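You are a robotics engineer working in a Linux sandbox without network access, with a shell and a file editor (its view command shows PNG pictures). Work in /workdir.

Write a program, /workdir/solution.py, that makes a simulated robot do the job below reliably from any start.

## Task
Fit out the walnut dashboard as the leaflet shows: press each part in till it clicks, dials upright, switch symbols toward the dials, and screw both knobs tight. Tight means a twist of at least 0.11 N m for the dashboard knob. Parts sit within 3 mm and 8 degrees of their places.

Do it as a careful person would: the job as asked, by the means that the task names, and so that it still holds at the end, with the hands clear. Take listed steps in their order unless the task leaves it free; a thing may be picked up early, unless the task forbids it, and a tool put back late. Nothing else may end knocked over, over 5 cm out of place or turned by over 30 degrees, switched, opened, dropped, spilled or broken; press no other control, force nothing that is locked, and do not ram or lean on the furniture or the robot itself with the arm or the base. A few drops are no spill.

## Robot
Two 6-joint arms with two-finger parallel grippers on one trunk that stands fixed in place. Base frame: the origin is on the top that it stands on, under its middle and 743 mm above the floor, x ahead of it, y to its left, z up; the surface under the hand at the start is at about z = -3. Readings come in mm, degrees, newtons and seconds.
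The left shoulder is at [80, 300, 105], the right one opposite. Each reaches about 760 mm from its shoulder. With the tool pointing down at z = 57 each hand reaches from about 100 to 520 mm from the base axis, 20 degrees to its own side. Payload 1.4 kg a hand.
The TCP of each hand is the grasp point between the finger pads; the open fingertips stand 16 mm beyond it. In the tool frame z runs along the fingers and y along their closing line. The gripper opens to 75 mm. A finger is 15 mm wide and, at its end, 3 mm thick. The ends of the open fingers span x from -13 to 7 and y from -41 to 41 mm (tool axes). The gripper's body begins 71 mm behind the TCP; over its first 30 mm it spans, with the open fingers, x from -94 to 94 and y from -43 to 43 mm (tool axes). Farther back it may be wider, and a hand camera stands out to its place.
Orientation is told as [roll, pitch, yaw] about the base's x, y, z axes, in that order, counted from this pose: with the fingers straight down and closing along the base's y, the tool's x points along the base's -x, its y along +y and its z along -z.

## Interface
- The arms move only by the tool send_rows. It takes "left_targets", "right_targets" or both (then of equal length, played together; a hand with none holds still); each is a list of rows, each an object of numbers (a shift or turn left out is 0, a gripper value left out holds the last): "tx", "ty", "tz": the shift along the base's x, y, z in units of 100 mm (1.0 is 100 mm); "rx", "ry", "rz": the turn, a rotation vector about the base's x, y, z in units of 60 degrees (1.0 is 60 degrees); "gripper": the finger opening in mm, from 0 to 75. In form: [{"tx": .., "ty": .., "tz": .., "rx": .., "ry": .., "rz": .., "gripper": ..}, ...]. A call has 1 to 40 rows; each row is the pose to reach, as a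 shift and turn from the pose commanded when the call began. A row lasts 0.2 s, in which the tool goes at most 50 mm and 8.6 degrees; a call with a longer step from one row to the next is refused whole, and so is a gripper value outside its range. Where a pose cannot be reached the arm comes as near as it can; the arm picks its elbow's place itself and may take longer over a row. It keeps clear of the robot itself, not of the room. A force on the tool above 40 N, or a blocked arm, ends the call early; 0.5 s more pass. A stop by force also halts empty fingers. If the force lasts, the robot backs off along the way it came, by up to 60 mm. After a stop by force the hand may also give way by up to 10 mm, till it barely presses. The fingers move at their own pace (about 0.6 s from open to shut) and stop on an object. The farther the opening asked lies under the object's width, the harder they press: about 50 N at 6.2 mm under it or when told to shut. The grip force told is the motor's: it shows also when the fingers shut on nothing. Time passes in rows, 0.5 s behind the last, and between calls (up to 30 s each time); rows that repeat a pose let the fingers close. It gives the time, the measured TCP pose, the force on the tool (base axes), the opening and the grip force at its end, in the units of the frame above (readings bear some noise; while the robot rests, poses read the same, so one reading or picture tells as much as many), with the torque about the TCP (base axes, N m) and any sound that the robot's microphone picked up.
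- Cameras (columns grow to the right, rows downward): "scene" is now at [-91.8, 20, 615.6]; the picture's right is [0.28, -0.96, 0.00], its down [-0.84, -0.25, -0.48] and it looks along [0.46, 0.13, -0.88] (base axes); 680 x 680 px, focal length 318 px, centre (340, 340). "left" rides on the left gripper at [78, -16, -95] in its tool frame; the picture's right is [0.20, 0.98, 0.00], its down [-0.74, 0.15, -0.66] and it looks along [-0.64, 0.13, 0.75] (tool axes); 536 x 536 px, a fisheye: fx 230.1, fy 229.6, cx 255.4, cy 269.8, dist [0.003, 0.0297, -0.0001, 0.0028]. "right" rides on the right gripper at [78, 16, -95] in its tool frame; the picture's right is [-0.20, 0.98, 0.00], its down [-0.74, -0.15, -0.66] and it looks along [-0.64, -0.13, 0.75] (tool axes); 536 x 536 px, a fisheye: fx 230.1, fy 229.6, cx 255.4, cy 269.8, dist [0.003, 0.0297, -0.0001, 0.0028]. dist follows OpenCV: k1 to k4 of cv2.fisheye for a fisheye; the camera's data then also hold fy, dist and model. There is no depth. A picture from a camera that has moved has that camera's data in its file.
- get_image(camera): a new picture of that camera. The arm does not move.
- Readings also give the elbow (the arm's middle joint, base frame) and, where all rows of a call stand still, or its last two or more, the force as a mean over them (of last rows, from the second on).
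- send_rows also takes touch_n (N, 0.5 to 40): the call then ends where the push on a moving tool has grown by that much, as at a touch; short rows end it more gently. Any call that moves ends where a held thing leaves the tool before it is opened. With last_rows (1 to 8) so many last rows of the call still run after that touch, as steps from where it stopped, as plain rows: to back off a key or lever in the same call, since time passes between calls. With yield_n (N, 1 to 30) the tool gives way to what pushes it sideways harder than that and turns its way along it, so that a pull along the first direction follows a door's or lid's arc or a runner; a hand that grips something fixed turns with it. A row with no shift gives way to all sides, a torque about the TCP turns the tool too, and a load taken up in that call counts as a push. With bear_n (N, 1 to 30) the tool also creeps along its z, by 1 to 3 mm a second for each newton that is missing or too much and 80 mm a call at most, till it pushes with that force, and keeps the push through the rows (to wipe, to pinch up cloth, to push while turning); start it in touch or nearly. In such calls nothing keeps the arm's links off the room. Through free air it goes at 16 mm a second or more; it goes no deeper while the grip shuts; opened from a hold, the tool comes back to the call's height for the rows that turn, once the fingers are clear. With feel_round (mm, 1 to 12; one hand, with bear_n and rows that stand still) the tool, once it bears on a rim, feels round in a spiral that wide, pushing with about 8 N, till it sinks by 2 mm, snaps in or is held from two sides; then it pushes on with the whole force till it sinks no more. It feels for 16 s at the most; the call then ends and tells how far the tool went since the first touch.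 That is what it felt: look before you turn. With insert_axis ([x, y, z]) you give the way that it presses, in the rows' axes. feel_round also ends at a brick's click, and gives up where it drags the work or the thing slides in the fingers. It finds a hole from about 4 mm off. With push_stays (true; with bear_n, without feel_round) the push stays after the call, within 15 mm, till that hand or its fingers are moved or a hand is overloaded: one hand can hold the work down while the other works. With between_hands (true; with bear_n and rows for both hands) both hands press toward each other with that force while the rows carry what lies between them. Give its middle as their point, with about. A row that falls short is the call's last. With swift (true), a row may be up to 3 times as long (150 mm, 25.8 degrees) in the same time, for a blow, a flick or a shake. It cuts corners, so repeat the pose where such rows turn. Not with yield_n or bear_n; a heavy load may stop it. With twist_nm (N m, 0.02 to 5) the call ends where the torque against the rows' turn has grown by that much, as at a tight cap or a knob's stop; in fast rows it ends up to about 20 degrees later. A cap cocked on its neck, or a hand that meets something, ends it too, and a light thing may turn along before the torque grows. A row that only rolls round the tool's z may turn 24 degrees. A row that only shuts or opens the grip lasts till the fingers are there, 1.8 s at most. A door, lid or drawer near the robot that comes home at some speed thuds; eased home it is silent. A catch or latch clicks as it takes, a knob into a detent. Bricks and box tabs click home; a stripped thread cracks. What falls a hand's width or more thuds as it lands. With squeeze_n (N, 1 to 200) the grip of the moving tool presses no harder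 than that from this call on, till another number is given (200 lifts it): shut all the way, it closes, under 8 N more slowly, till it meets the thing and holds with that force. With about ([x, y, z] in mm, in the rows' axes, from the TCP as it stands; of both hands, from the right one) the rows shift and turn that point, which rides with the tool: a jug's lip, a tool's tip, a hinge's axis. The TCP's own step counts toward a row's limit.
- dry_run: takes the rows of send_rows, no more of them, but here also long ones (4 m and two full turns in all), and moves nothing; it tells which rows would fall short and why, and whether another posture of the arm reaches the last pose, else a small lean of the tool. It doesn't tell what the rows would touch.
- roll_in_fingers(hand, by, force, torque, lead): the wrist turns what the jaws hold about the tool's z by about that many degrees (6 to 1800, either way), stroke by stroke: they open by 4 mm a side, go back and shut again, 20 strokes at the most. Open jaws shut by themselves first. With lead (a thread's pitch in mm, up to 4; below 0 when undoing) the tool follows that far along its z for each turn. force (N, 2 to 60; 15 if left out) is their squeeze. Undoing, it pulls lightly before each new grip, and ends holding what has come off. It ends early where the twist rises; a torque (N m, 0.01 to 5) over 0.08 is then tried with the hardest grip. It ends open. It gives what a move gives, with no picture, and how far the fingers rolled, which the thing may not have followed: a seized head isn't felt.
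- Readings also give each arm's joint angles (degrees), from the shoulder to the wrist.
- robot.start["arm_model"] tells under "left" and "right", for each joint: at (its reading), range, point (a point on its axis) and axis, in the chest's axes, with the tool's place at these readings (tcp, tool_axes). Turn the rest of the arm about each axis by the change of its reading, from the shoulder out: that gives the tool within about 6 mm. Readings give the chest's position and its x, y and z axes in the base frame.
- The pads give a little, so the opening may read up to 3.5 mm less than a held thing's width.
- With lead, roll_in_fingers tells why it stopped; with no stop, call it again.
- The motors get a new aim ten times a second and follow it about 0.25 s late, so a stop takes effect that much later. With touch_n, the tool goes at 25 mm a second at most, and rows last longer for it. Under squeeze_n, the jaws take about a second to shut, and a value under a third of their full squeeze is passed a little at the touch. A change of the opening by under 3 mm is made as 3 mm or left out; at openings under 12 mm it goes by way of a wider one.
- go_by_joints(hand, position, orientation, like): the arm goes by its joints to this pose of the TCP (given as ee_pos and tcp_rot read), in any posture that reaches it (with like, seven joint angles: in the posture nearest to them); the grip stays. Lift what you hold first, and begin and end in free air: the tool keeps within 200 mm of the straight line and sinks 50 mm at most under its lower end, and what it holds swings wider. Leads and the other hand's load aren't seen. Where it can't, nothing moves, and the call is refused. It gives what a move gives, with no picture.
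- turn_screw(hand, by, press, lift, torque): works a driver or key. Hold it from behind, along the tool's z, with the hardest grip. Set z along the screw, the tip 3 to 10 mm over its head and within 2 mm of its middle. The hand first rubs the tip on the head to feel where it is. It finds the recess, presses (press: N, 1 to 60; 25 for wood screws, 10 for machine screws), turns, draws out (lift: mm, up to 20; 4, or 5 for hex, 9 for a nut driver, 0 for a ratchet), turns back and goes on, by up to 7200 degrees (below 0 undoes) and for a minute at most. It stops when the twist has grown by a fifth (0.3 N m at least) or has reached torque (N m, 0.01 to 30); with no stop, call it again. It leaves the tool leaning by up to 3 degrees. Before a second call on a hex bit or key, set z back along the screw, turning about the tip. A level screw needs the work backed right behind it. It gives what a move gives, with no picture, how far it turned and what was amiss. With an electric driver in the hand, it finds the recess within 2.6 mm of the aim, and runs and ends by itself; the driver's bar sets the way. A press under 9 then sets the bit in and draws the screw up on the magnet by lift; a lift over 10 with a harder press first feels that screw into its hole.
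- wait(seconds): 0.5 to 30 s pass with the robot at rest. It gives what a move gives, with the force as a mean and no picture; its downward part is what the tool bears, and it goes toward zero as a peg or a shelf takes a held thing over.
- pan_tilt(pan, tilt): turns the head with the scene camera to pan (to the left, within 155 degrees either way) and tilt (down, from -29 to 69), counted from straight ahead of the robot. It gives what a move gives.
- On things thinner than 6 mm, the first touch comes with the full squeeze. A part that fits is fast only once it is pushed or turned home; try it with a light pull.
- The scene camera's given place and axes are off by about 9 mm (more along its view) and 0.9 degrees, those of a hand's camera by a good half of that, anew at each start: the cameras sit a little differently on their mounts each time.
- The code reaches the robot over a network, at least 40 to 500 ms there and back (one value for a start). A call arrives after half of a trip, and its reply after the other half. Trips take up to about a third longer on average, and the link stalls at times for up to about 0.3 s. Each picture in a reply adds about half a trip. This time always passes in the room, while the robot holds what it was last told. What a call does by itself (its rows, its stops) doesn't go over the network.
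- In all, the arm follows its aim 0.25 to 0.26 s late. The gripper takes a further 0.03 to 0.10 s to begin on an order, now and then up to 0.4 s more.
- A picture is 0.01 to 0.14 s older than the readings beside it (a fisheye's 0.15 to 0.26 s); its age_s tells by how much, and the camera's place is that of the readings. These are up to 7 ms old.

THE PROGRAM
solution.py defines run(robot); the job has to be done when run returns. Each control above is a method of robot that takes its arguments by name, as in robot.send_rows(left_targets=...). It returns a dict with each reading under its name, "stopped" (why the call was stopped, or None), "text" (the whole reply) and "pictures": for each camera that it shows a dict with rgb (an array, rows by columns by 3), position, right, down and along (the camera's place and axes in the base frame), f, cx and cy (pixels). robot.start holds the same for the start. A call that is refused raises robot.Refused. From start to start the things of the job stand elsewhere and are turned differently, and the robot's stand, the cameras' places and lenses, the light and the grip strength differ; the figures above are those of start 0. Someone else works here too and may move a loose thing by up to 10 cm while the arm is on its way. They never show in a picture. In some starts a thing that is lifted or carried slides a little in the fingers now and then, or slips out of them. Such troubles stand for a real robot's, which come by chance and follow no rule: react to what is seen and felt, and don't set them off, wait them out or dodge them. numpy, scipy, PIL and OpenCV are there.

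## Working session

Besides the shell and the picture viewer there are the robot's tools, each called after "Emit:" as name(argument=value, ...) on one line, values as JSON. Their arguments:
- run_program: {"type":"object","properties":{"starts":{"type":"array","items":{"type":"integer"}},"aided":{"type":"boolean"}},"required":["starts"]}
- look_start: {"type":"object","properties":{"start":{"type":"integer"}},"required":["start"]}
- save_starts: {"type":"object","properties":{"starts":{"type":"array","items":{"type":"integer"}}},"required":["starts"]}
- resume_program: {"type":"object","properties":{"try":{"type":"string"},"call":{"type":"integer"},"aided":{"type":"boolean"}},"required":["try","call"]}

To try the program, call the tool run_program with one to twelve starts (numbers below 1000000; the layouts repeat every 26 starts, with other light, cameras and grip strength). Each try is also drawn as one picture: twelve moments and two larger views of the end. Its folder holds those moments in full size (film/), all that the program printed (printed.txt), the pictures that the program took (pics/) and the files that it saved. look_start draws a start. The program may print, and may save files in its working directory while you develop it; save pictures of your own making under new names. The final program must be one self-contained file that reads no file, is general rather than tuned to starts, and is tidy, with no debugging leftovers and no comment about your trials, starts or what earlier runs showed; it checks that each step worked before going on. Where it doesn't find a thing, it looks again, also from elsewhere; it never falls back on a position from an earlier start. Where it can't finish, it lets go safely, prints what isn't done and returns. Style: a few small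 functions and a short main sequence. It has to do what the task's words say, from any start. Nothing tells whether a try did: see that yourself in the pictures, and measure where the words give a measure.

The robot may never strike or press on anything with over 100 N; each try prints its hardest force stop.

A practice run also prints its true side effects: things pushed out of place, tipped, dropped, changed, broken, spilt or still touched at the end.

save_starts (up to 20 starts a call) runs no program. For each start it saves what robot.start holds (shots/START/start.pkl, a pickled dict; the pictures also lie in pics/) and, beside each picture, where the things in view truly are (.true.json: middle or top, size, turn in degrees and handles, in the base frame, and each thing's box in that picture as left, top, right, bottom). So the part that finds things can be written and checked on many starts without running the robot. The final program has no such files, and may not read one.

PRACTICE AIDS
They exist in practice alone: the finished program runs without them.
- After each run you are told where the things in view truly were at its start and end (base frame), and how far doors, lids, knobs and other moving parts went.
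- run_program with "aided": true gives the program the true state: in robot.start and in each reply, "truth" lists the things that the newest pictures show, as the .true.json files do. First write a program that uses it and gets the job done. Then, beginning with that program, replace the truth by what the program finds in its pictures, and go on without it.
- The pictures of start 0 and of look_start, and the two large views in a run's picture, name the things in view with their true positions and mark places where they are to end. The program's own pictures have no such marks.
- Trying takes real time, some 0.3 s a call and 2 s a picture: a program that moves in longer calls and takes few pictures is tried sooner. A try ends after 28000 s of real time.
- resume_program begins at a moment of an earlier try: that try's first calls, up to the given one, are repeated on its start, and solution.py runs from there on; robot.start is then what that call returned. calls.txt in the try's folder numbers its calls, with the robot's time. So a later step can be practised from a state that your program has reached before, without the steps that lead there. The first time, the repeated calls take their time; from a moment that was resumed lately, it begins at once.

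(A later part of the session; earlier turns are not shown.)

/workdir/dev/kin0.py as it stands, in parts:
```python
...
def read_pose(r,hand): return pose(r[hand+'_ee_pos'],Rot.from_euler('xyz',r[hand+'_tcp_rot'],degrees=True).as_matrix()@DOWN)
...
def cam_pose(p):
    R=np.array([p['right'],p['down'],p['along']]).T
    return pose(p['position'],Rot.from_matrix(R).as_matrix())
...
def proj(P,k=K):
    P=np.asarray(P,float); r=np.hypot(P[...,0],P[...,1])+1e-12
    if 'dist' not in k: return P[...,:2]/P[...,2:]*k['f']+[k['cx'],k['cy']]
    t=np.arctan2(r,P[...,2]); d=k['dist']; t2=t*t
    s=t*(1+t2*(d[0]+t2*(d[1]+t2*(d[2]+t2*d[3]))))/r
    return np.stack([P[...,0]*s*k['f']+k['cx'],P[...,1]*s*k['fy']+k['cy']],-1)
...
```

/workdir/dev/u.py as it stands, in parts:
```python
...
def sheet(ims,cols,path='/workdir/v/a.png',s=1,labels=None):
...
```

View /workdir/v/a.png

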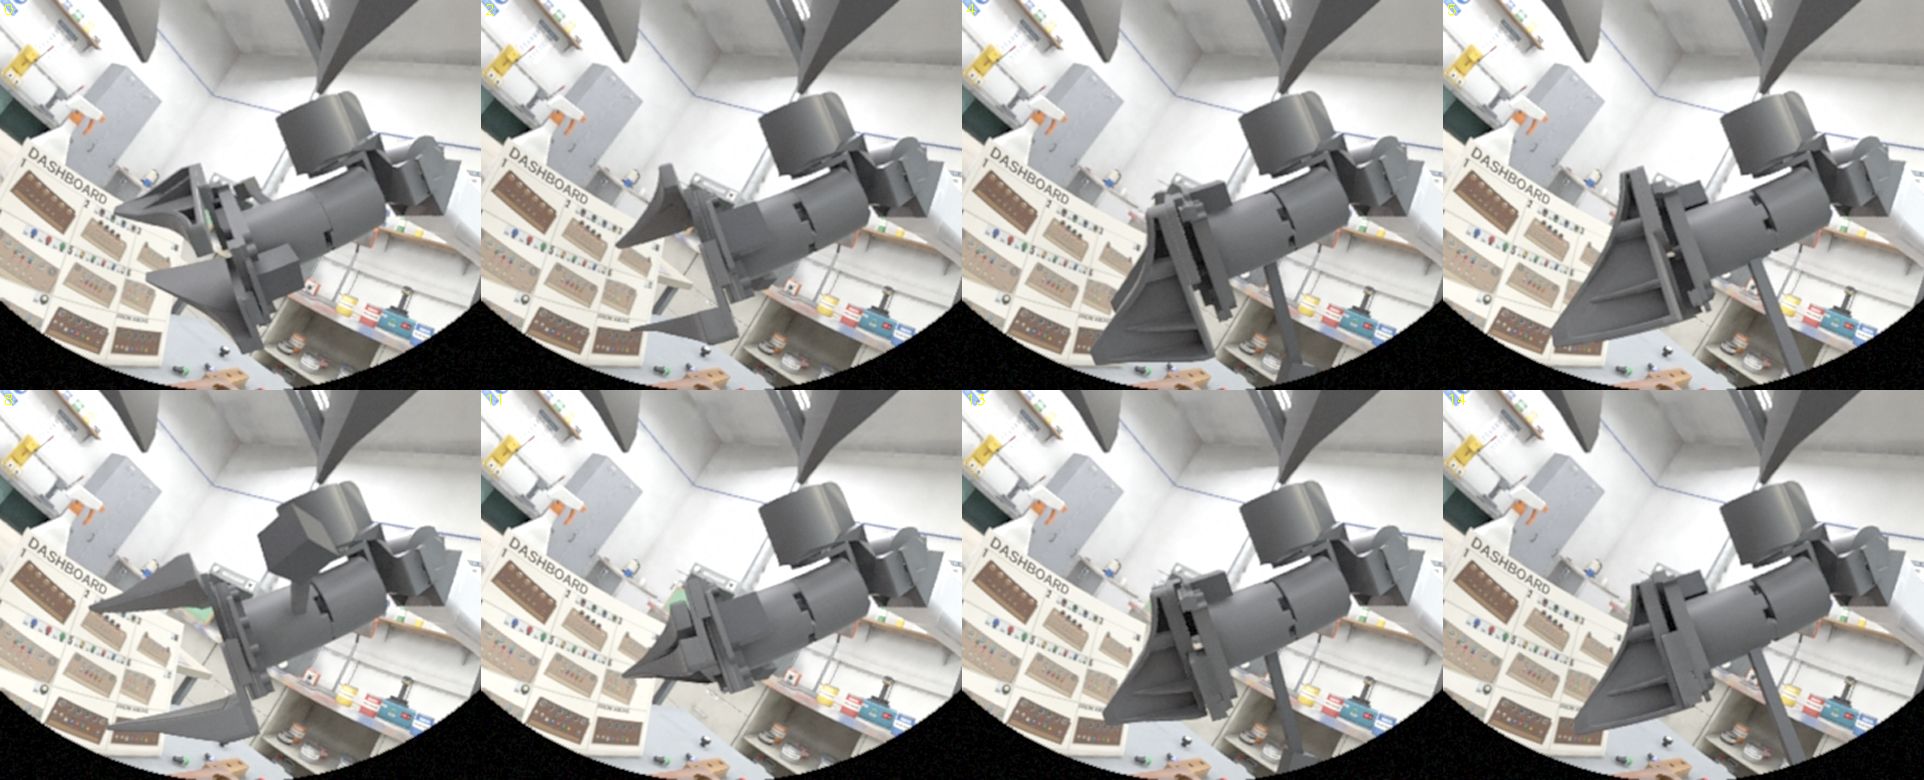

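```bash
mkdir -p /workdir/dev/src; cd /workdir/dev; cat > src/10_geometry.py <<'E'
"""Fit out the walnut dashboard: dials, vents, lamps, switches, lighter, knobs.

Lengths are in mm and angles in radians; a pose is a 4 x 4 matrix in the base frame.
"""
import itertools

import cv2
import numpy as np
from scipy import ndimage, optimize
from scipy.spatial.transform import Rotation

DEG = np.pi / 180
X, Y, Z = range(3)
inv, norm = np.linalg.inv, np.linalg.norm


# ---------------------------------------------------------------- geometry

def shift(x=0.0, y=0.0, z=0.0):
    p = np.stack(np.broadcast_arrays(x, y, z), -1)
    pose = np.tile(np.eye(4), p.shape[:-1] + (1, 1))
    pose[..., :3, 3] = p
    return pose


def turn(axis, angle):
    i, j = (axis + 1) % 3, (axis + 2) % 3
    pose = np.tile(np.eye(4), np.shape(angle) + (1, 1))
    pose[..., i, i] = pose[..., j, j] = np.cos(angle)
    pose[..., j, i] = np.sin(angle)
    pose[..., i, j] = -np.sin(angle)
    return pose


def nudge(v):
    """The pose of a shift v[:3] and a rotation vector v[3:]."""
    pose = shift(*v[:3])
    pose[:3, :3] = cv2.Rodrigues(np.array(v[3:], float))[0]
    return pose


def carry(pose, points):
    """Points (n x 3, or a single one) moved by one pose or by each of many."""
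    points = np.asarray(points, float)
    if points.ndim == 1:
        return pose[..., :3, :3] @ points + pose[..., :3, 3]
    return points @ np.swapaxes(pose[..., :3, :3], -1, -2) + pose[..., None, :3, 3]


def rotvec(a, b):
    """The turn from pose b to pose a, in base axes."""
    return Rotation.from_matrix(a[..., :3, :3] @ np.swapaxes(b[..., :3, :3], -1, -2)).as_rotvec()


def grid(*axes):
    return np.array(list(itertools.product(*axes)), float)


def wrap(angle):
    return (angle + np.pi) % (2 * np.pi) - np.pi


# ---------------------------------------------------------------- the arm's chain

LOW = DEG * np.array([-148, -88, 2, -88, -88, -118])
HIGH = DEG * np.array([148, 118, 175, 88, 88, 118])
UPPER_ARM, FOREARM, WRIST, ELBOW_BEND = 264.0, 252.3, 74.0, 13.77 * DEG
TOOL = np.array([44.0, 0.0, 166.3])


def chain(base, q):
    """The frames of the six links and of the tool at joint angles q."""
    q = np.moveaxis(q, -1, 0)
    steps = [base @ turn(Z, q[0]), shift(20) @ turn(Y, q[1]),
             shift(z=UPPER_ARM) @ turn(Y, q[2] - ELBOW_BEND),
             shift(z=FOREARM) @ turn(Y, q[3] + ELBOW_BEND),
             shift(z=WRIST) @ turn(X, q[4]), turn(Z, q[5]), shift(*TOOL)]
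    return list(itertools.accumulate(steps, np.matmul))


def solve(base, pose):
    """The joint angles for a tool pose; NaN where it is too far away."""
    x, y, z = np.moveaxis(carry(pose, -TOOL) - base[:3, 3], -1, 0)
    heading = np.arctan2(y, x)
    m = turn(Z, -heading) @ pose
    pitch = np.arctan2(m[..., 0, 2], m[..., 2, 2]) % (2 * np.pi)
    r, h = np.hypot(x, y) - 20 - WRIST * np.sin(pitch), z - WRIST * np.cos(pitch)
    c = (r * r + h * h - UPPER_ARM ** 2 - FOREARM ** 2) / (2 * UPPER_ARM * FOREARM)
    bend = np.arccos(np.where(abs(c) < 1, c, np.nan))
    lift = np.arctan2(r, h) - np.arctan2(FOREARM * np.sin(bend), UPPER_ARM + FOREARM * c)
    elbow = bend + ELBOW_BEND
    return np.stack([heading, lift, elbow, pitch - lift - elbow, -np.arcsin(np.clip(m[..., 1, 2], -1, 1)),
                     np.arctan2(m[..., 1, 0], m[..., 1, 1])], -1)


E
cat > cal0.py <<'E'
exec(open('/workdir/dev/src/10_geometry.py').read())
import pickle, json, sys
from u import *
BASE={'left':shift(60,300,105),'right':shift(60,-300,105)}
MOUNT={'left':nudge(np.r_[78.3,-17.2,-94.7,DEG*np.array([-34.39,-27.95,74.75])]),'right':nudge(np.r_[77.78,17.2,-94,DEG*np.array([-29.5,-36.2,96.9])])}
LABELS=np.array([(u,17,0) for u in (-114,-38,38,114)]+[(u,-21,0) for u in (-50,0,50)]+[(u,-78,0) for u in (-100,-50,0,50,100)]+[(u,-68,0) for u in (-200,-148,190)],float)
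from kin0 import proj, rays, cam_pose
def ortho(img,C,frame,us,vs):
    G=np.stack(np.broadcast_arrays(us[None],vs[:,None],0),-1)
    return cv2.remap(img,proj(carry(inv(C)@frame,G)).astype(np.float32),None,cv2.INTER_CUBIC)
def peak(p):
    i=int(np.clip(np.argmax(p),1,len(p)-2)); a,b,c=p[i-1:i+2]
    return i+.5*(a-c)/min(a-2*b+c,-1e-9), b
def find_labels(rgb,C,frame,half=(330,170)):
    red=rgb[...,0].astype(np.float32)-rgb[...,2]
    us,vs=np.arange(-half[0],half[0]+1.),np.arange(-half[1],half[1]+1.)
    o=ortho(red,C,frame,us,vs); t=np.pad(np.zeros((7,29),np.float32),((3,3),(6,6)),constant_values=1)
    m=cv2.matchTemplate(o,t,cv2.TM_CCOEFF_NORMED); out=[]
    for i,j in zip(*np.nonzero((m>.7)&(m==ndimage.maximum_filter(m,(11,31))))):
        c=np.array([us[j+20],vs[i+6],0]); s=np.arange(-20,20.1,.25)
        p=ortho(red,C,frame@shift(*c),s,s); e=[]
        for prof in (p[72:89].mean(0),p[:,36:125].mean(1)[50:111]):
            g=ndimage.gaussian_filter1d(prof,3,order=1); n=len(g)//2
            (a,sa),(b,sb)=peak(-g[:n]),peak(g[n:]); e.append(((a+b-n)/8,(b+n-a)/4,min(sa,sb)))
        e=np.array(e); c[:2]+=e[:,0]; uv=proj(carry(inv(C)@frame,c))
        ring=proj(carry(inv(C)@frame,c+grid([-17.5,0,17.5],[-5.5,5.5],[0]))).round().astype(int).clip(0,535)
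        px=rgb[ring[:,1],ring[:,0]].astype(int)
        if abs(e[0,1]/30-1)<.2 and abs(e[1,1]/7.3-1)<.3 and e[:,2].min()>.8 and px[:,0].max()<235 and (px[:,0]-px[:,2]).min()>15: out.append(np.r_[c[:2],uv,e[:,1],e[:,2]])
    return np.array(out).reshape(-1,8)
def match(pts):
    a=pts[:,0]+1j*pts[:,1]; b=LABELS[:,0]+1j*LABELS[:,1]
    if len(a)<5: return None
    i,j,k,l=grid(range(len(a)),range(len(a)),range(15),range(15)).astype(int).T; m=(i!=j)&(k<l); i,j,k,l=i[m],j[m],k[m],l[m]
    s=(b[k]-b[l])/(a[i]-a[j]); m=(abs(s-1)<.3); s,i,k=s[m],i[m],k[m]
    d=abs((s[:,None]*(a-a[i,None])+b[k,None])[...,None]-b); sc=np.maximum(0,1-(d.min(2)/8)**2).sum(1)
    if not len(sc): return None
    d=d[sc.argmax()]; m=d.min(1)<8
    return (pts[m],d.argmin(1)[m]) if m.sum()>=6 else None
AX=[2,1,1,1,0,2]
def grav(q):
    F=chain(np.eye(4),q); M=[(1,1.47,[0,0,130]),(2,.98,[0,0,130]),(3,.47,[0,0,60]),(4,.4,[0,0,35]),(5,.6,[5,0,70])]
    return np.stack([sum((np.cross(carry(F[k],c)-F[j][...,:3,3],[0,0,-9.81*m])*F[j][...,:3,AX[j]]).sum(-1) for k,m,c in M if k>=j)/1000 for j in range(6)],-1)
def load(name):
    L=pickle.load(open(f'../runs/{name}/log.pkl','rb')); last={}
    for l in L:
        h=l['hand']; l['C']=cam_pose(l['pic']); l['q']=solve(BASE[h],l['C']@inv(MOUNT[h])); l['rgb']=l['pic']['rgb']
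        l['dir']=np.sign(l['q']-last.get(h,l['q'])); last[h]=l['q']
    return L
if __name__=='__main__':
    D={}
    for name in ['005_start5','005_start11','006_start5','006_start11']:
        L=load(name); o=[]
        for l in L:
            p=find_labels(l['rgb'],l['C'],shift(310,-100,68)@turn(Z,-90*DEG)); m=match(p)
            print(len(p),0 if m is None else len(m[1]),end='; ')
            if m is not None: o.append((l['hand'],l['q'],l['dir'],m))
        D[name]=o; print(np.vstack([x[3][0] for x in o]).mean(0))
    pickle.dump(D,open('lab.pkl','wb'))
E
time python3 cal0.py
cat > cal1.py <<'E'
from cal0 import *
D=pickle.load(open('lab.pkl','rb'))
S=[]
for k,s in enumerate(('start5','start11')):
    for j,h in enumerate(BASE):
        o=[x for n in D if n.endswith(s) for x in D[n] if x[0]==h]
        Q=np.array([x[1] for x in o]); S.append((k,j,h,Q,grav(Q),np.array([x[2] for x in o]),np.concatenate([[i]*len(x[3][1]) for i,x in enumerate(o)]),np.concatenate([x[3][1] for x in o]),np.vstack([x[3][0][:,2:4] for x in o])))
def fit(mask,show=True):
    def res(x):
        g=x[56:]*mask; r=[]
        for k,j,h,Q,G,Dr,vi,li,uv in S:
            p=x[k*28:k*28+28]; a=p[4+12*j:16+12*j]
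            P=shift(310+p[0],-100+p[1],68+p[2])@nudge([0,0,0,g[18+2*k]*DEG,g[19+2*k]*DEG,0])@turn(Z,(p[3]-90)*DEG)
            C=chain(BASE[h],Q+DEG*(a[:6]+g[:6]*G+g[6:12]*np.tanh(G/.05)+g[12:18]*Dr))[-1]@shift(*a[6:9])@MOUNT[h]@nudge(np.r_[0,0,0,a[9:]*DEG])
            M=(inv(C)@P)[vi]; r.append(proj(np.einsum('nij,nj->ni',M[:,:3,:3],LABELS[li]*(1+g[22]/100))+M[:,:3,3])-uv)
        return np.r_[np.concatenate(r).ravel(),x*.05]
    s=optimize.least_squares(res,np.zeros(79),method='lm'); s=optimize.least_squares(res,s.x,loss='soft_l1',x_scale='jac'); e=norm(s.fun[:-79].reshape(-1,2),axis=1)
    print('px',np.percentile(e,[50,90,99,100])); print('  ',s.x[56:]*mask)
    for k in (0,1): print('  ',s.x[28*k:28*k+28])
    return s.x
m=np.zeros(23); fit(m); m[[1,2,3,4,5,9,10,11,12,17]]=1; x=fit(m); m[18:]=1; fit(m)
m=np.zeros(23); m[[1,2,3,4,9,10,12]]=1; x=fit(m); pickle.dump((x,m),open('calx.pkl','wb'))
E
time python3 cal1.py
```

```text
3 0; 15 11; 11 11; 12 12; 13 13; 7 7; 13 10; 12 12; 11 9; 11 11; 14 13; 9 9; 10 9; 11 10; 11 11; 10 10; 13 11; 14 12; 13 12; 8 8; 15 14; 14 14; 15 11; 6 6; 11 11; 11 10; 12 12; 13 13; 11 11; 12 12; 11 11; 11 10; 7 7; 11 11; 11 11; 10 10; 13 13; 7 7; 14 13; 9 8; 11 11; 12 11; 6 0; 15 14; 6 6; 6 6; 10 10; 5 0; 13 13; 10 10; 10 10; 11 11; 8 8; 9 9; 14 14; 14 12; 10 10; 12 11; 9 9; 13 12; 10 10; 8 8; 15 14; 9 9; 10 10; 8 8; 7 7; 10 10; 11 11; 12 12; 12 12; 14 11; 2 0; 5 0; 11 11; 12 10; 12 12; 15 12; 11 10; 14 12; 11 11; 11 10; 8 8; 7 7; 10 10; 9 9; 14 14; 12 12; 7 7; 12 12; 8 8; 7 7; 10 10; 15 13; 10 10; 13 13; 10 10; 15 15; 11 10; 8 8; [-35.75 -32.   249.18 169.41  31.8    8.26   2.02   2.  ]
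11 11; 15 15; 13 13; 13 12; 10 10; 11 11; 8 8; 13 13; 13 13; 12 11; 15 15; 14 14; 13 10; 9 9; 12 12; 13 13; 6 6; 15 15; 11 11; 14 14; 15 15; 15 15; 10 9; 12 12; 15 14; 12 11; 13 13; 13 13; 14 14; 5 0; 11 11; 10 10; 5 0; 12 12; 5 0; 10 10; 15 15; 6 0; 12 12; 15 15; 10 10; 12 12; 14 14; 14 14; 13 13; 3 0; 13 12; 13 13; 10 10; 14 14; 5 0; 11 11; 9 9; 11 11; 11 11; 11 10; 14 13; 10 9; 6 6; 14 9; 5 0; 10 10; 15 14; 9 9; 12 8; 4 0; 10 10; 11 10; 10 10; 9 9; 10 8; 9 9; 7 7; 15 10; 3 0; 9 9; 8 8; 11 10; 11 8; 11 11; 10 10; 10 8; 10 9; 5 0; 12 12; 9 9; 11 11; 5 0; 7 7; 12 12; 6 6; 12 12; 8 8; 10 10; 6 6; 6 6; 11 11; 4 0; 14 14; 11 11; [ 75.72 -44.26 222.91 166.91  29.72   7.83   2.36   2.54]
8 8; 5 0; 13 12; 10 10; 8 8; 8 6; 10 10; 11 11; 15 13; 14 13; 0 0; 0 0; 0 0; 0 0; 0 0; 0 0; 0 0; 0 0; 0 0; 0 0; 3 0; 6 6; 2 0; 3 0; 12 12; 10 10; 8 8; 13 12; 14 14; 11 9; 0 0; 0 0; 0 0; 0 0; 0 0; 0 0; 0 0; 0 0; 0 0; 0 0; 0 0; 0 0; 0 0; 0 0; 0 0; 0 0; 0 0; 0 0; 0 0; 0 0; 0 0; 0 0; 0 0; 0 0; [-36.9  -27.07 262.39 187.13  31.01   8.1    1.95   1.97]
0 0; 0 0; 0 0; 0 0; 0 0; 0 0; 0 0; 0 0; 0 0; 0 0; 0 0; 0 0; 0 0; 0 0; 0 0; 0 0; 0 0; 0 0; 8 7; 1 0; 9 9; 7 7; 6 6; 8 8; 6 6; 5 0; 14 14; 10 9; 8 7; 8 8; 7 7; 6 6; 10 9; 10 10; 10 10; 9 8; 11 9; 12 10; [ 58.71 -33.49 282.69 163.98  30.42   7.98   2.47   2.64]
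px [0.8  1.44 2.16 2.63]
   [0. 0. 0. 0. 0. 0. 0. 0. 0. 0. 0. 0. 0. 0. 0. 0. 0. 0. 0. 0. 0. 0. 0.]
   [11.04 48.08  1.83 -1.78  1.25  0.93  0.47  2.36 -1.24  0.    0.22  0.42 -8.17 -0.48  0.85 -0.41  2.16 -0.06  0.23 -2.22  1.31  3.52 -5.69  1.79  2.43  0.03  1.48 -1.42]
   [   1.16 -107.99    4.84    0.85    0.68    0.37    0.32   -0.57    2.2    -1.12   -6.     -0.17    2.14    0.16   -0.53    0.98   -0.4     0.26   -0.34    0.29   -1.14   -2.01   -5.52   -0.93
   -5.98   -0.41    1.37   -0.88]
px [0.42 0.84 1.51 2.93]
   [-0.    0.08  0.09  0.1   0.1   1.29  0.   -0.    0.    0.07  0.18 -0.09 -0.11  0.    0.    0.    0.   -0.02  0.    0.    0.    0.    0.  ]
   [10.29 47.99  2.34 -1.75  1.17 -0.07  0.26  2.17 -1.18  0.13  0.4   0.55 -7.47 -0.46  0.87 -0.63  2.29 -0.78 -0.17 -2.22  1.34  3.44 -6.01  1.68  2.71  0.2   1.44 -1.26]
   [   0.85 -107.18    4.38    0.99    0.64   -0.6     0.29   -0.85    2.26   -0.7    -5.68    0.12    2.66    0.11   -0.46    0.45   -0.18   -0.31   -0.76    0.21   -1.18   -2.09   -5.34   -1.02
   -4.98   -0.41    1.36   -0.77]
px [0.32 0.68 1.49 2.36]
   [-0.    0.07  0.08  0.11  0.3  -3.76  0.    0.   -0.    0.09  0.15  0.25 -0.11  0.    0.    0.   -0.   -0.02  0.05  1.22 -0.07  1.15 -0.13]
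   [10.42 48.01 -0.61 -1.72  1.2   0.44  0.2   2.19 -1.14  0.05  0.29  0.5  -7.1  -0.46  0.9  -0.58  2.27 -0.35 -0.05 -2.36  1.31  3.48 -6.    1.72  3.1   0.17  1.44 -1.29]
   [   0.95 -107.3     1.84    0.95    0.65   -0.21    0.25   -0.85    2.3    -0.83   -5.99    0.11    2.96    0.16   -0.45    0.56   -0.23    0.17   -0.68    0.12   -1.19   -2.02   -5.4    -0.98
   -4.59   -0.43    1.35   -0.82]
px [0.42 0.84 1.54 2.98]
   [-0.    0.08  0.09  0.09  0.1  -0.    0.   -0.   -0.    0.07  0.18  0.   -0.11  0.    0.    0.    0.    0.    0.    0.    0.    0.    0.  ]
   [10.27 48.02  2.38 -1.75  1.17 -0.08  0.27  2.18 -1.17  0.15  0.42  0.51 -7.47 -0.48  0.88 -0.64  2.29 -0.79 -0.16 -2.21  1.34  3.45 -6.01  1.7   2.71  0.19  1.44 -1.27]
   [   0.85 -107.14    4.42    1.      0.65   -0.61    0.3    -0.85    2.27   -0.7    -5.66    0.08    2.66    0.09   -0.45    0.44   -0.18   -0.31   -0.76    0.21   -1.18   -2.08   -5.32   -1.01
   -4.98   -0.41    1.36   -0.77]
real	0m9.701s
user	0m9.282s
sys	0m0.888s

real	0m6.957s
user	0m9.073s
sys	0m0.076s
```

```bash
cd /workdir/dev; cat > t1.py <<'E'
from cal0 import *
for name,sc,dials in (('005_start5',1.043,[(130,42),(283,306),(417,265),(472,15)]),('005_start11',1.066,[(121,-60),(472,95),(147,100),(452,-61)])):
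    C,B,P=pickle.load(open(f'ba_{name}.pkl','rb')); z=carry(inv(B),P)[:,2]*sc
    for d in dials:
        m=(norm(P[:,:2]-d,axis=1)<35)&(z<-15)&(z>-40); print(d,m.sum(),np.percentile(z[m],[25,50,75]) if m.any() else '')
x,m=pickle.load(open('calx.pkl','rb')); g=x[56:]*m
for k,s in enumerate(('start5','start11')):
  for n in ('005_','006_'):
    L=load(n+s); p=x[k*28:k*28+28]
    for l in L:
        h=l['hand']; j=h=='right'; a=p[4+12*j:16+12*j]; G=grav(l['q'])
        l['T']=chain(BASE[h],l['q']+DEG*(a[:6]+g[:6]*G+g[6:12]*np.tanh(G/.05)+g[12:18]*l['dir']))[-1]; l['X']=shift(*a[6:9])@MOUNT[h]@nudge(np.r_[0,0,0,a[9:]*DEG]); l['Ct']=l['T']@l['X']
    pickle.dump(L,open(f'L{n}{s}.pkl','wb'))
L=pickle.load(open('L006_start5.pkl','rb')); o=[];I=[]
for i,l in enumerate(L):
    if isinstance(l['tag'],dict):
        c=np.array(l['tag']['centre']); d=c-l['Ct'][:3,3]; d/=norm(d); r=np.cross(d,[0,0,1]); r/=norm(r); F=shift(*c); F[:3,:3]=np.c_[r,np.cross(d,r),d]
        s=np.linspace(-1,1,240)*(50 if c[2]>15 else 32); o.append(255*(ortho(l['rgb'],l['Ct'],F,s,s)/255.)**.8); I.append(i)
sheet(o,8,labels=I)
E
python3 t1.py
```

```text
(130, 42) 84 [-29.43 -29.23 -28.91]
(283, 306) 3 [-30.09 -29.44 -28.35]
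(417, 265) 6 [-29.68 -27.2  -26.98]
(472, 15) 75 [-29.17 -28.93 -28.46]
(121, -60) 98 [-29.61 -29.31 -29.02]
(472, 95) 47 [-28.97 -28.46 -28.06]
(147, 100) 70 [-29.6  -29.27 -28.95]
(452, -61) 111 [-29.13 -28.79 -28.4 ]
```

View /workdir/v/a.png

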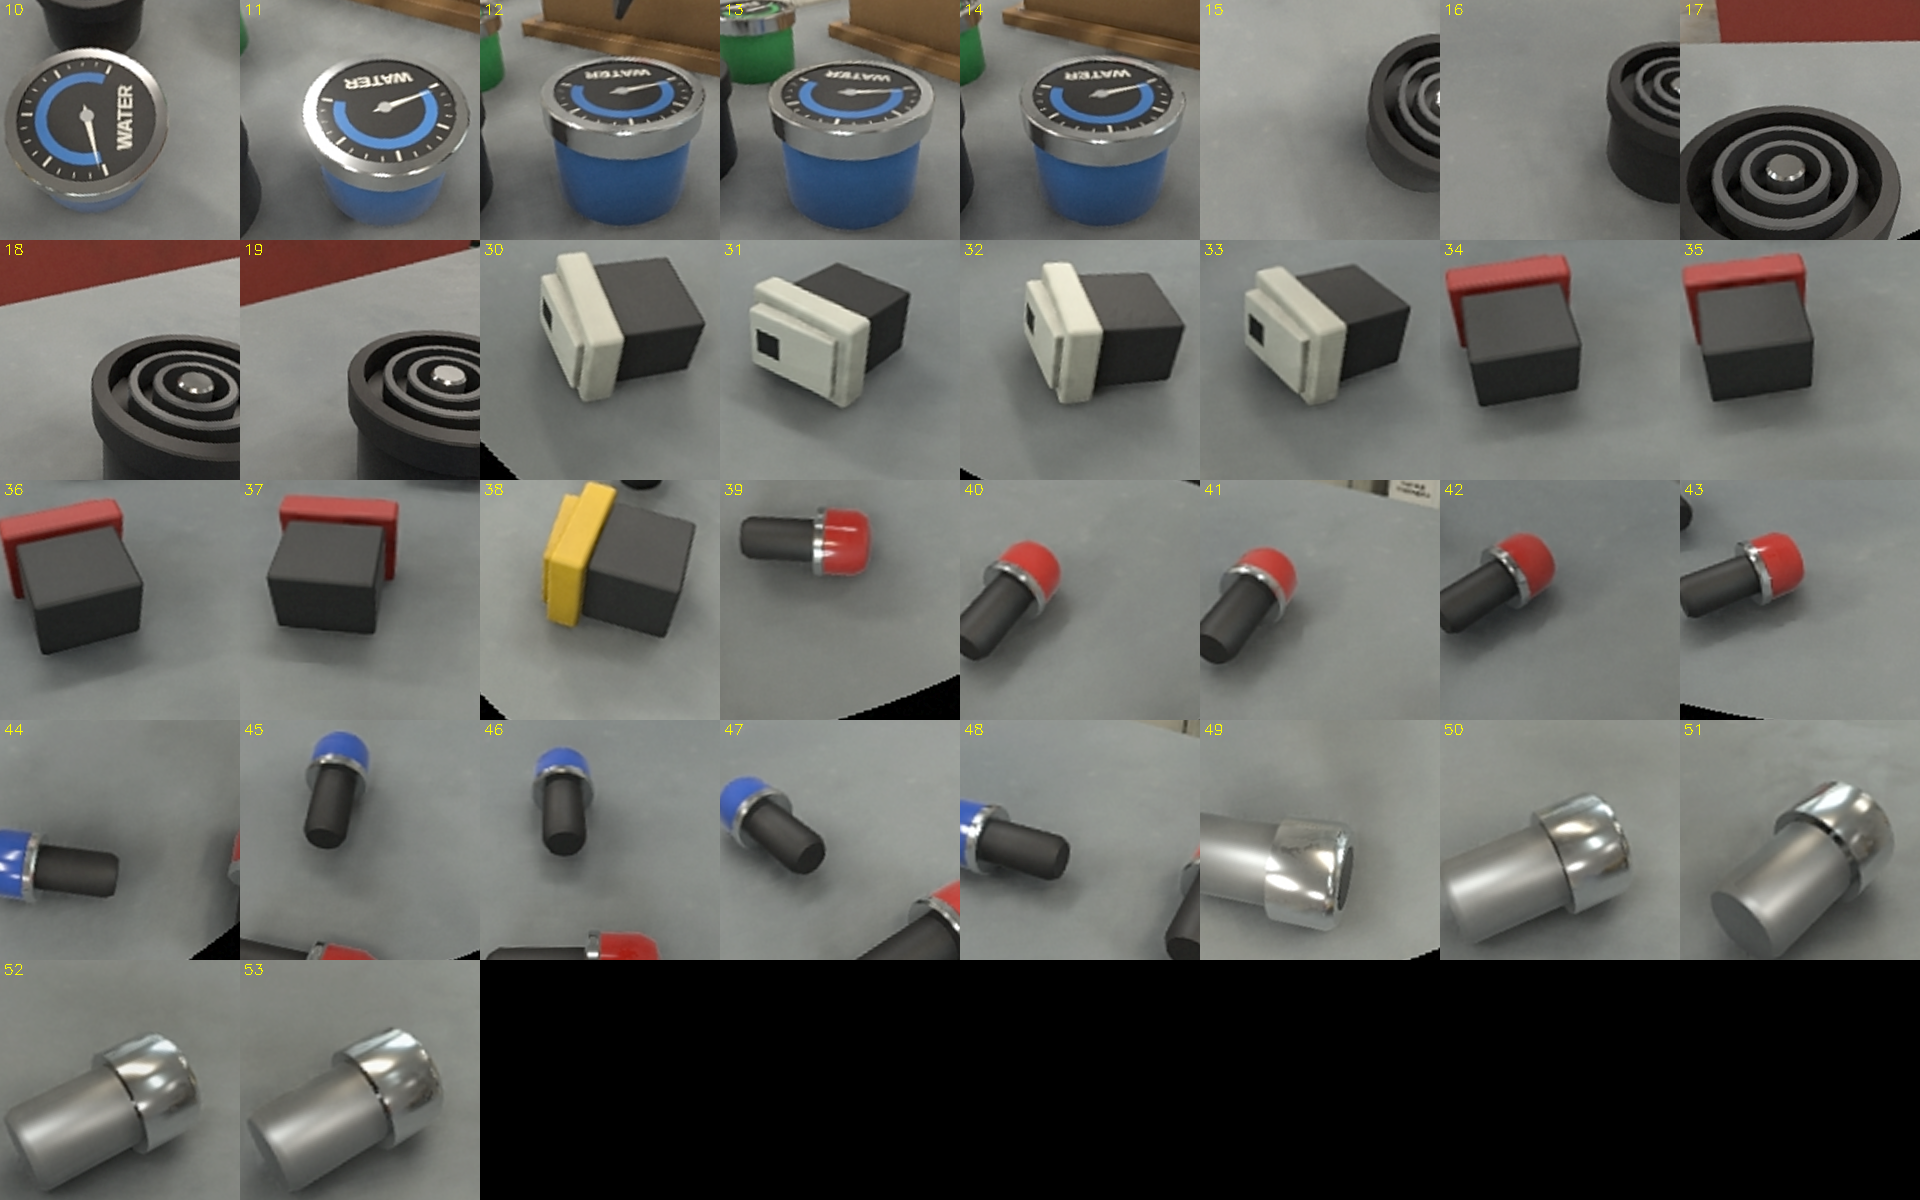

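```bash
cd /workdir/dev; cat > t2.py <<'E'
from cal0 import *
TP={}
for name,dials,tz in (('005_start5',[(130,42),(283,306),(417,265),(472,15)],-2),('005_start11',[(121,-60),(472,95),(147,100),(452,-61)],-1)):
    C,B,P=pickle.load(open(f'ba_{name}.pkl','rb')); L=load(name); O=[]
    for i,l in enumerate(L):
        m=match(find_labels(l['rgb'],C[i],B@turn(Z,-90*DEG),(380,200)))
        if m is not None: O.append(np.c_[m[0][:,:2],m[1]])
    O=np.vstack(O); a=np.array([np.median(O[O[:,2]==k,:2],0) for k in range(15)])@[1,1j]; b=LABELS[:,:2]@[1,1j]
    s,t=np.polyfit(b,a,1); print(1/abs(s),abs(s*b+t-a).max()); F=B@turn(Z,-90*DEG)@shift(t.real,t.imag)@turn(Z,np.angle(s))
    Cp=inv(F)@C; Cp[:,:3,3]/=abs(s)
    P0=shift(320.4,-52,70)@turn(Z,-91.7*DEG) if tz==-2 else shift(311,-207,71)@turn(Z,-89*DEG)
    out=[]
    for d in dials:
        c=carry(inv(P0),[*d,0]); g=np.arange(-60,60.1,.5); acc=0
        for i,l in enumerate(L):
            o=ortho(l['rgb'],Cp[i],shift(c[0],c[1],-29),g,g).astype(np.float32); acc=acc+np.ptp(o,axis=-1)
        r=np.hypot(*np.mgrid[-44:45,-44:45])/2; m=cv2.matchTemplate(acc,((r>14.5)&(r<19)).astype(np.float32)-(r<22)*.3*np.float32(1),cv2.TM_CCORR) if 0 else cv2.matchTemplate(acc,(((r>14.5)&(r<19))-(r<22)*.3).astype(np.float32),cv2.TM_CCORR)
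        i,j=np.unravel_index(m.argmax(),m.shape); out.append(c[0]+g[j+44]+1j*(c[1]+g[i+44]))
    w=np.array(dials)@[1,1j]; s,t=np.polyfit(out,w,1); print(abs(s),np.angle(s,True),t,abs(s*np.array(out)+t-w))
    TP[name]=shift(t.real,t.imag,tz+72)@turn(Z,np.angle(s))@Cp
pickle.dump(TP,open('truecam.pkl','wb'))
E
python3 t2.py
cat > t3.py <<'E'
from cal0 import *
TP=pickle.load(open('truecam.pkl','rb'))
groups=dict(off=6,cam=6,grav=6,gsign=6,dir=6,base=6,gain=6)
for use in (['off','cam','dir'],['off','cam','dir','base'],['off','cam','dir','base','grav','gsign']):
 for name,C in TP.items():
  L=load(name)
  for h,I in (('left',slice(0,50)),('right',slice(50,100))):
    Q=np.array([l['q'] for l in L[I]]); Dr=np.array([l['dir'] for l in L[I]]); G=grav(Q)
    def un(x): return {g:(x[6*use.index(g):][:6] if g in use else np.zeros(6)) for g in groups}
    def res(x):
        o=un(x); u=[1,1,1,DEG,DEG,DEG]
        M=chain(BASE[h]@nudge(o['base']*u),Q+DEG*(o['off']+o['grav']*G+o['gsign']*np.tanh(G/.05)*[0,0,0,1,1,1]+o['dir']*Dr))[-1]@shift(*o['cam'][:3])@MOUNT[h]@nudge(np.r_[0,0,0,o['cam'][3:]*DEG])
        return np.r_[np.c_[(M-C[I])[:,:3,3],rotvec(M,C[I])/DEG*3].ravel(),x*.1]
    s=optimize.least_squares(res,np.zeros(6*len(use)),method='lm'); print(name,h,s.fun[:300].reshape(-1,6).std(0)); o=un(s.x); print('   ',*[f'{g} {o[g]}' for g in use if g!='dir'])
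E
python3 t3.py
```

```text
1.0428200629071307 0.22895456587190946
1.003240579701915 -93.62384554572233 (320.8736241056421-60.52902442964718j) [0.28 0.57 0.49 0.19]
1.0677875246677007 0.22097091004768485
1.0000054372081086 -88.99934686838522 (310.5070807468148-207.2597730667158j) [0.25 0.25 0.25 0.25]
005_start5 left [0.97 1.14 1.5  0.82 0.52 0.6 ]
    off [ 0.05  1.31 -0.69  2.45 -1.75  0.3 ] cam [ 0.2   0.19 -5.19 -0.46  0.28  0.01]
005_start5 right [1.09 1.94 1.85 0.93 0.84 0.4 ]
    off [ 1.08 -1.65  2.51 -3.35  1.26  3.53] cam [-5.28  1.64 -2.47 -0.2   1.39 -0.84]
005_start11 left [0.93 0.97 1.47 0.9  0.81 0.54]
    off [ 0.24 -0.6   1.44 -1.3   1.64 -0.51] cam [-4.81  0.19  2.37 -0.18 -0.62  0.16]
005_start11 right [0.69 0.96 1.02 0.79 0.55 0.28]
    off [ 0.04 -0.46  0.82 -0.76 -1.01 -2.06] cam [-5.25 -1.04 -7.04 -0.43  1.44 -0.64]
005_start5 left [0.41 0.38 0.3  0.35 0.47 0.28]
    off [-0.29  0.64  0.16  2.3  -1.2   0.13] cam [-0.06  0.54 -6.48 -0.41  0.91 -0.54] base [ 9.19  1.25 -3.59  0.39 -0.99 -0.29]
005_start5 right [0.3  0.38 0.37 0.22 0.43 0.25]
    off [ 0.2   0.2   0.05 -2.32  1.31  3.48] cam [-5.79  1.75  4.07  0.03  1.48 -1.34] base [-9.63 -1.26 -0.42 -0.01 -0.49  0.2 ]
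005_start11 left [0.36 0.35 0.29 0.32 0.43 0.19]
    off [ 0.37  0.51  0.58 -1.2   2.2  -0.73] cam [-5.9   0.16  3.77  0.14 -0.48  0.52] base [-3.79  2.11  0.45  0.41 -1.02  0.37]
005_start11 right [0.24 0.32 0.29 0.19 0.38 0.19]
    off [-0.11  0.51 -0.6   0.25 -1.18 -2.05] cam [-5.78 -1.07 -4.42 -0.39  1.36 -0.83] base [-2.38 -0.82 -3.22 -0.13 -0.76 -0.11]
005_start5 left [0.3  0.28 0.18 0.17 0.17 0.25]
    off [-0.3   0.47  0.08  2.09 -1.13  0.09] cam [ 0.17  0.48 -5.99 -0.41  0.92 -0.5 ] base [10.16  0.53 -3.63 -0.03 -1.33 -0.3 ] grav [ 0.    0.05  0.08  0.17  0.7  -0.01] gsign [ 0.    0.    0.    0.16  0.05 -0.02]
005_start5 right [0.28 0.32 0.3  0.16 0.26 0.21]
    off [ 0.22  0.13  0.63 -2.72  1.26  3.51] cam [-5.48  1.82  4.11  0.07  1.48 -1.36] base [-8.66 -1.04  0.78  0.2  -0.8   0.22] grav [ 0.    0.04 -0.02  0.32  0.57  0.36] gsign [ 0.    0.    0.    0.08  0.11 -0.16]
005_start11 left [0.24 0.22 0.24 0.17 0.17 0.14]
    off [ 0.36  0.38  0.47 -1.39  2.27 -0.76] cam [-5.67  0.1   4.21  0.14 -0.48  0.56] base [-2.88  1.52  0.38  0.01 -1.34  0.36] grav [ 0.    0.05  0.08  0.27  0.76 -0.  ] gsign [ 0.    0.    0.    0.09  0.04 -0.06]
005_start11 right [0.2  0.26 0.18 0.12 0.21 0.12]
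    off [-0.09  0.47 -0.02 -0.16 -1.22 -2.01] cam [-5.46 -1.   -4.27 -0.36  1.37 -0.83] base [-1.46 -0.65 -1.9   0.09 -1.08 -0.09] grav [ 0.    0.04 -0.02  0.36  0.57  0.29] gsign [ 0.    0.    0.    0.09  0.11 -0.05]
```

```bash
cd /workdir/dev; cat > cal2.py <<'E'
from cal0 import *
D=pickle.load(open('lab.pkl','rb'))
def lever(q):
    F=chain(np.eye(4),q); c=carry(F[5],[5,0,70])
    return np.stack([np.cross(c-f[...,:3,3],f[...,:3,a])[...,2] for f,a in zip(F,AX)],-1)
S=[]
for k,s in enumerate(('start5','start11')):
    for j,h in enumerate(BASE):
        o=[x for n in D if n.endswith(s) for x in D[n] if x[0]==h]
        Q=np.array([x[1] for x in o]); S.append((k,j,h,Q,lever(Q),np.array([x[2] for x in o]),np.concatenate([[i]*len(x[3][1]) for i,x in enumerate(o)]),np.concatenate([x[3][1] for x in o]),np.vstack([x[3][0][:,2:4] for x in o])))
PAN=[shift(320.9,-60.5,70)@turn(Z,-93.62*DEG),shift(310.5,-207.3,71)@turn(Z,-89*DEG)]
def model(h,a,g,Q,G,Dr):
    sag=G*np.r_[0,g[:4],0]/1000+np.tanh(G/8)*[0,0,0,g[4],g[5],0]+Dr*[g[6],0,0,0,0,0]
    return chain(BASE[h]@nudge(np.r_[a[12:15],a[15:17]*DEG,0]),Q+DEG*(a[:6]+sag))[-1], shift(*a[6:9])@MOUNT[h]@nudge(np.r_[0,0,0,a[9:12]*DEG])
def res(x):
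    r=[]
    for n,(k,j,h,Q,G,Dr,vi,li,uv) in enumerate(S):
        T,E=model(h,x[17*n:17*n+17],x[68:],Q,G,Dr); M=(inv(T@E)@PAN[k])[vi]; r.append(proj(np.einsum('nij,nj->ni',M[:,:3,:3],LABELS[li])+M[:,:3,3])-uv)
    return np.r_[np.concatenate(r).ravel(),x[:68]/np.tile([2]*6+[5]*3+[.5]*3+[8]*3+[1.5]*2,4)*.5]
s=optimize.least_squares(res,np.zeros(75),method='lm'); s=optimize.least_squares(res,s.x,loss='soft_l1',x_scale='jac'); x=s.x; e=norm(s.fun[:-68].reshape(-1,2),axis=1)
print(np.percentile(e,[50,90,99]),x[68:]); print(x[:68].reshape(4,17))
for k,st in enumerate(('start5','start11')):
  for n in ('005_','006_'):
    L=load(n+st)
    for l in L:
        j=2*k+(l['hand']=='right'); l['T'],l['X']=model(l['hand'],x[17*j:17*j+17],x[68:],l['q'],lever(l['q']),l['dir']); l['Ct']=l['T']@l['X']
        from kin0 import read_pose
        q=solve(BASE['right'],read_pose(l['r'],'right')); j=2*k+1; l['TR']=model('right',x[17*j:17*j+17],x[68:],q,lever(q),0*q)[0]
    pickle.dump(L,open(f'L{n}{st}.pkl','wb'))
def gr(im,us,vs):
    im=(255*(im/255.)**.6).astype(np.uint8); o=im.copy()
    for i,u in enumerate(us):
        if abs(u/20-round(u/20))<1e-6: o[:,i]=(255,0,0); cv2.putText(im,str(int(round(u))),(i-10,30),0,.35,(0,0,255))
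    for i,u in enumerate(vs):
        if abs(u/20-round(u/20))<1e-6: o[i]=(255,0,0); cv2.putText(im,str(int(round(u))),(0,i),0,.35,(0,0,255))
    return im*.75+o*.25
o=[]; us=np.arange(-120,120,.4); vs=np.arange(-180,40,.4)
for i in (14,15): print(carry(inv(L[i]['TR']),L[i]['Ct'][:3,3])); o.append(gr(ortho(L[i]['rgb'],L[i]['Ct'],L[i]['TR']@turn(X,90*DEG),us,vs),us,vs))
for i,x0 in ((8,0),(17,0),(1,-60),(10,-60)): print(carry(inv(L[i]['TR']),L[i]['Ct'][:3,3])); o.append(gr(ortho(L[i]['rgb'],L[i]['Ct'],L[i]['TR']@shift(x0)@turn(Z,90*DEG)@turn(X,90*DEG),us,vs),us,vs))
sheet(o,3)
E
python3 cal2.py
```

```text
[0.28 0.62 1.44] [ 1.75  0.    2.06  2.6   0.1   0.15 -0.11]
[[-0.71 -0.03  0.56  2.17 -1.08 -0.9   0.47  2.47 -6.94 -0.39  0.32  0.12 11.36  0.61 -4.87  0.11 -1.36]
 [ 0.45 -0.17  0.54 -2.69  1.32  1.58 -6.14  5.58  3.55  0.08  0.21  0.14 -8.58 -0.7   0.21  0.12 -0.9 ]
 [ 0.68 -0.22  0.71 -1.11  2.33 -0.17 -5.93 -1.21  3.32  0.16 -0.01  0.03 -1.93  1.07 -1.65  0.18 -1.16]
 [-0.12  0.06 -0.21 -0.05 -1.2  -3.26 -5.53  1.5  -4.22 -0.44  0.53  0.14 -1.24 -0.9  -2.33  0.06 -0.92]]
[  9.43 240.23 -72.99]
[122.38 180.77 -73.18]
[201.41 -18.45 -73.5 ]
[201.55 -18.73 -73.45]
[-283.59  -53.7   -72.5 ]
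[-284.    -53.21  -72.61]
```

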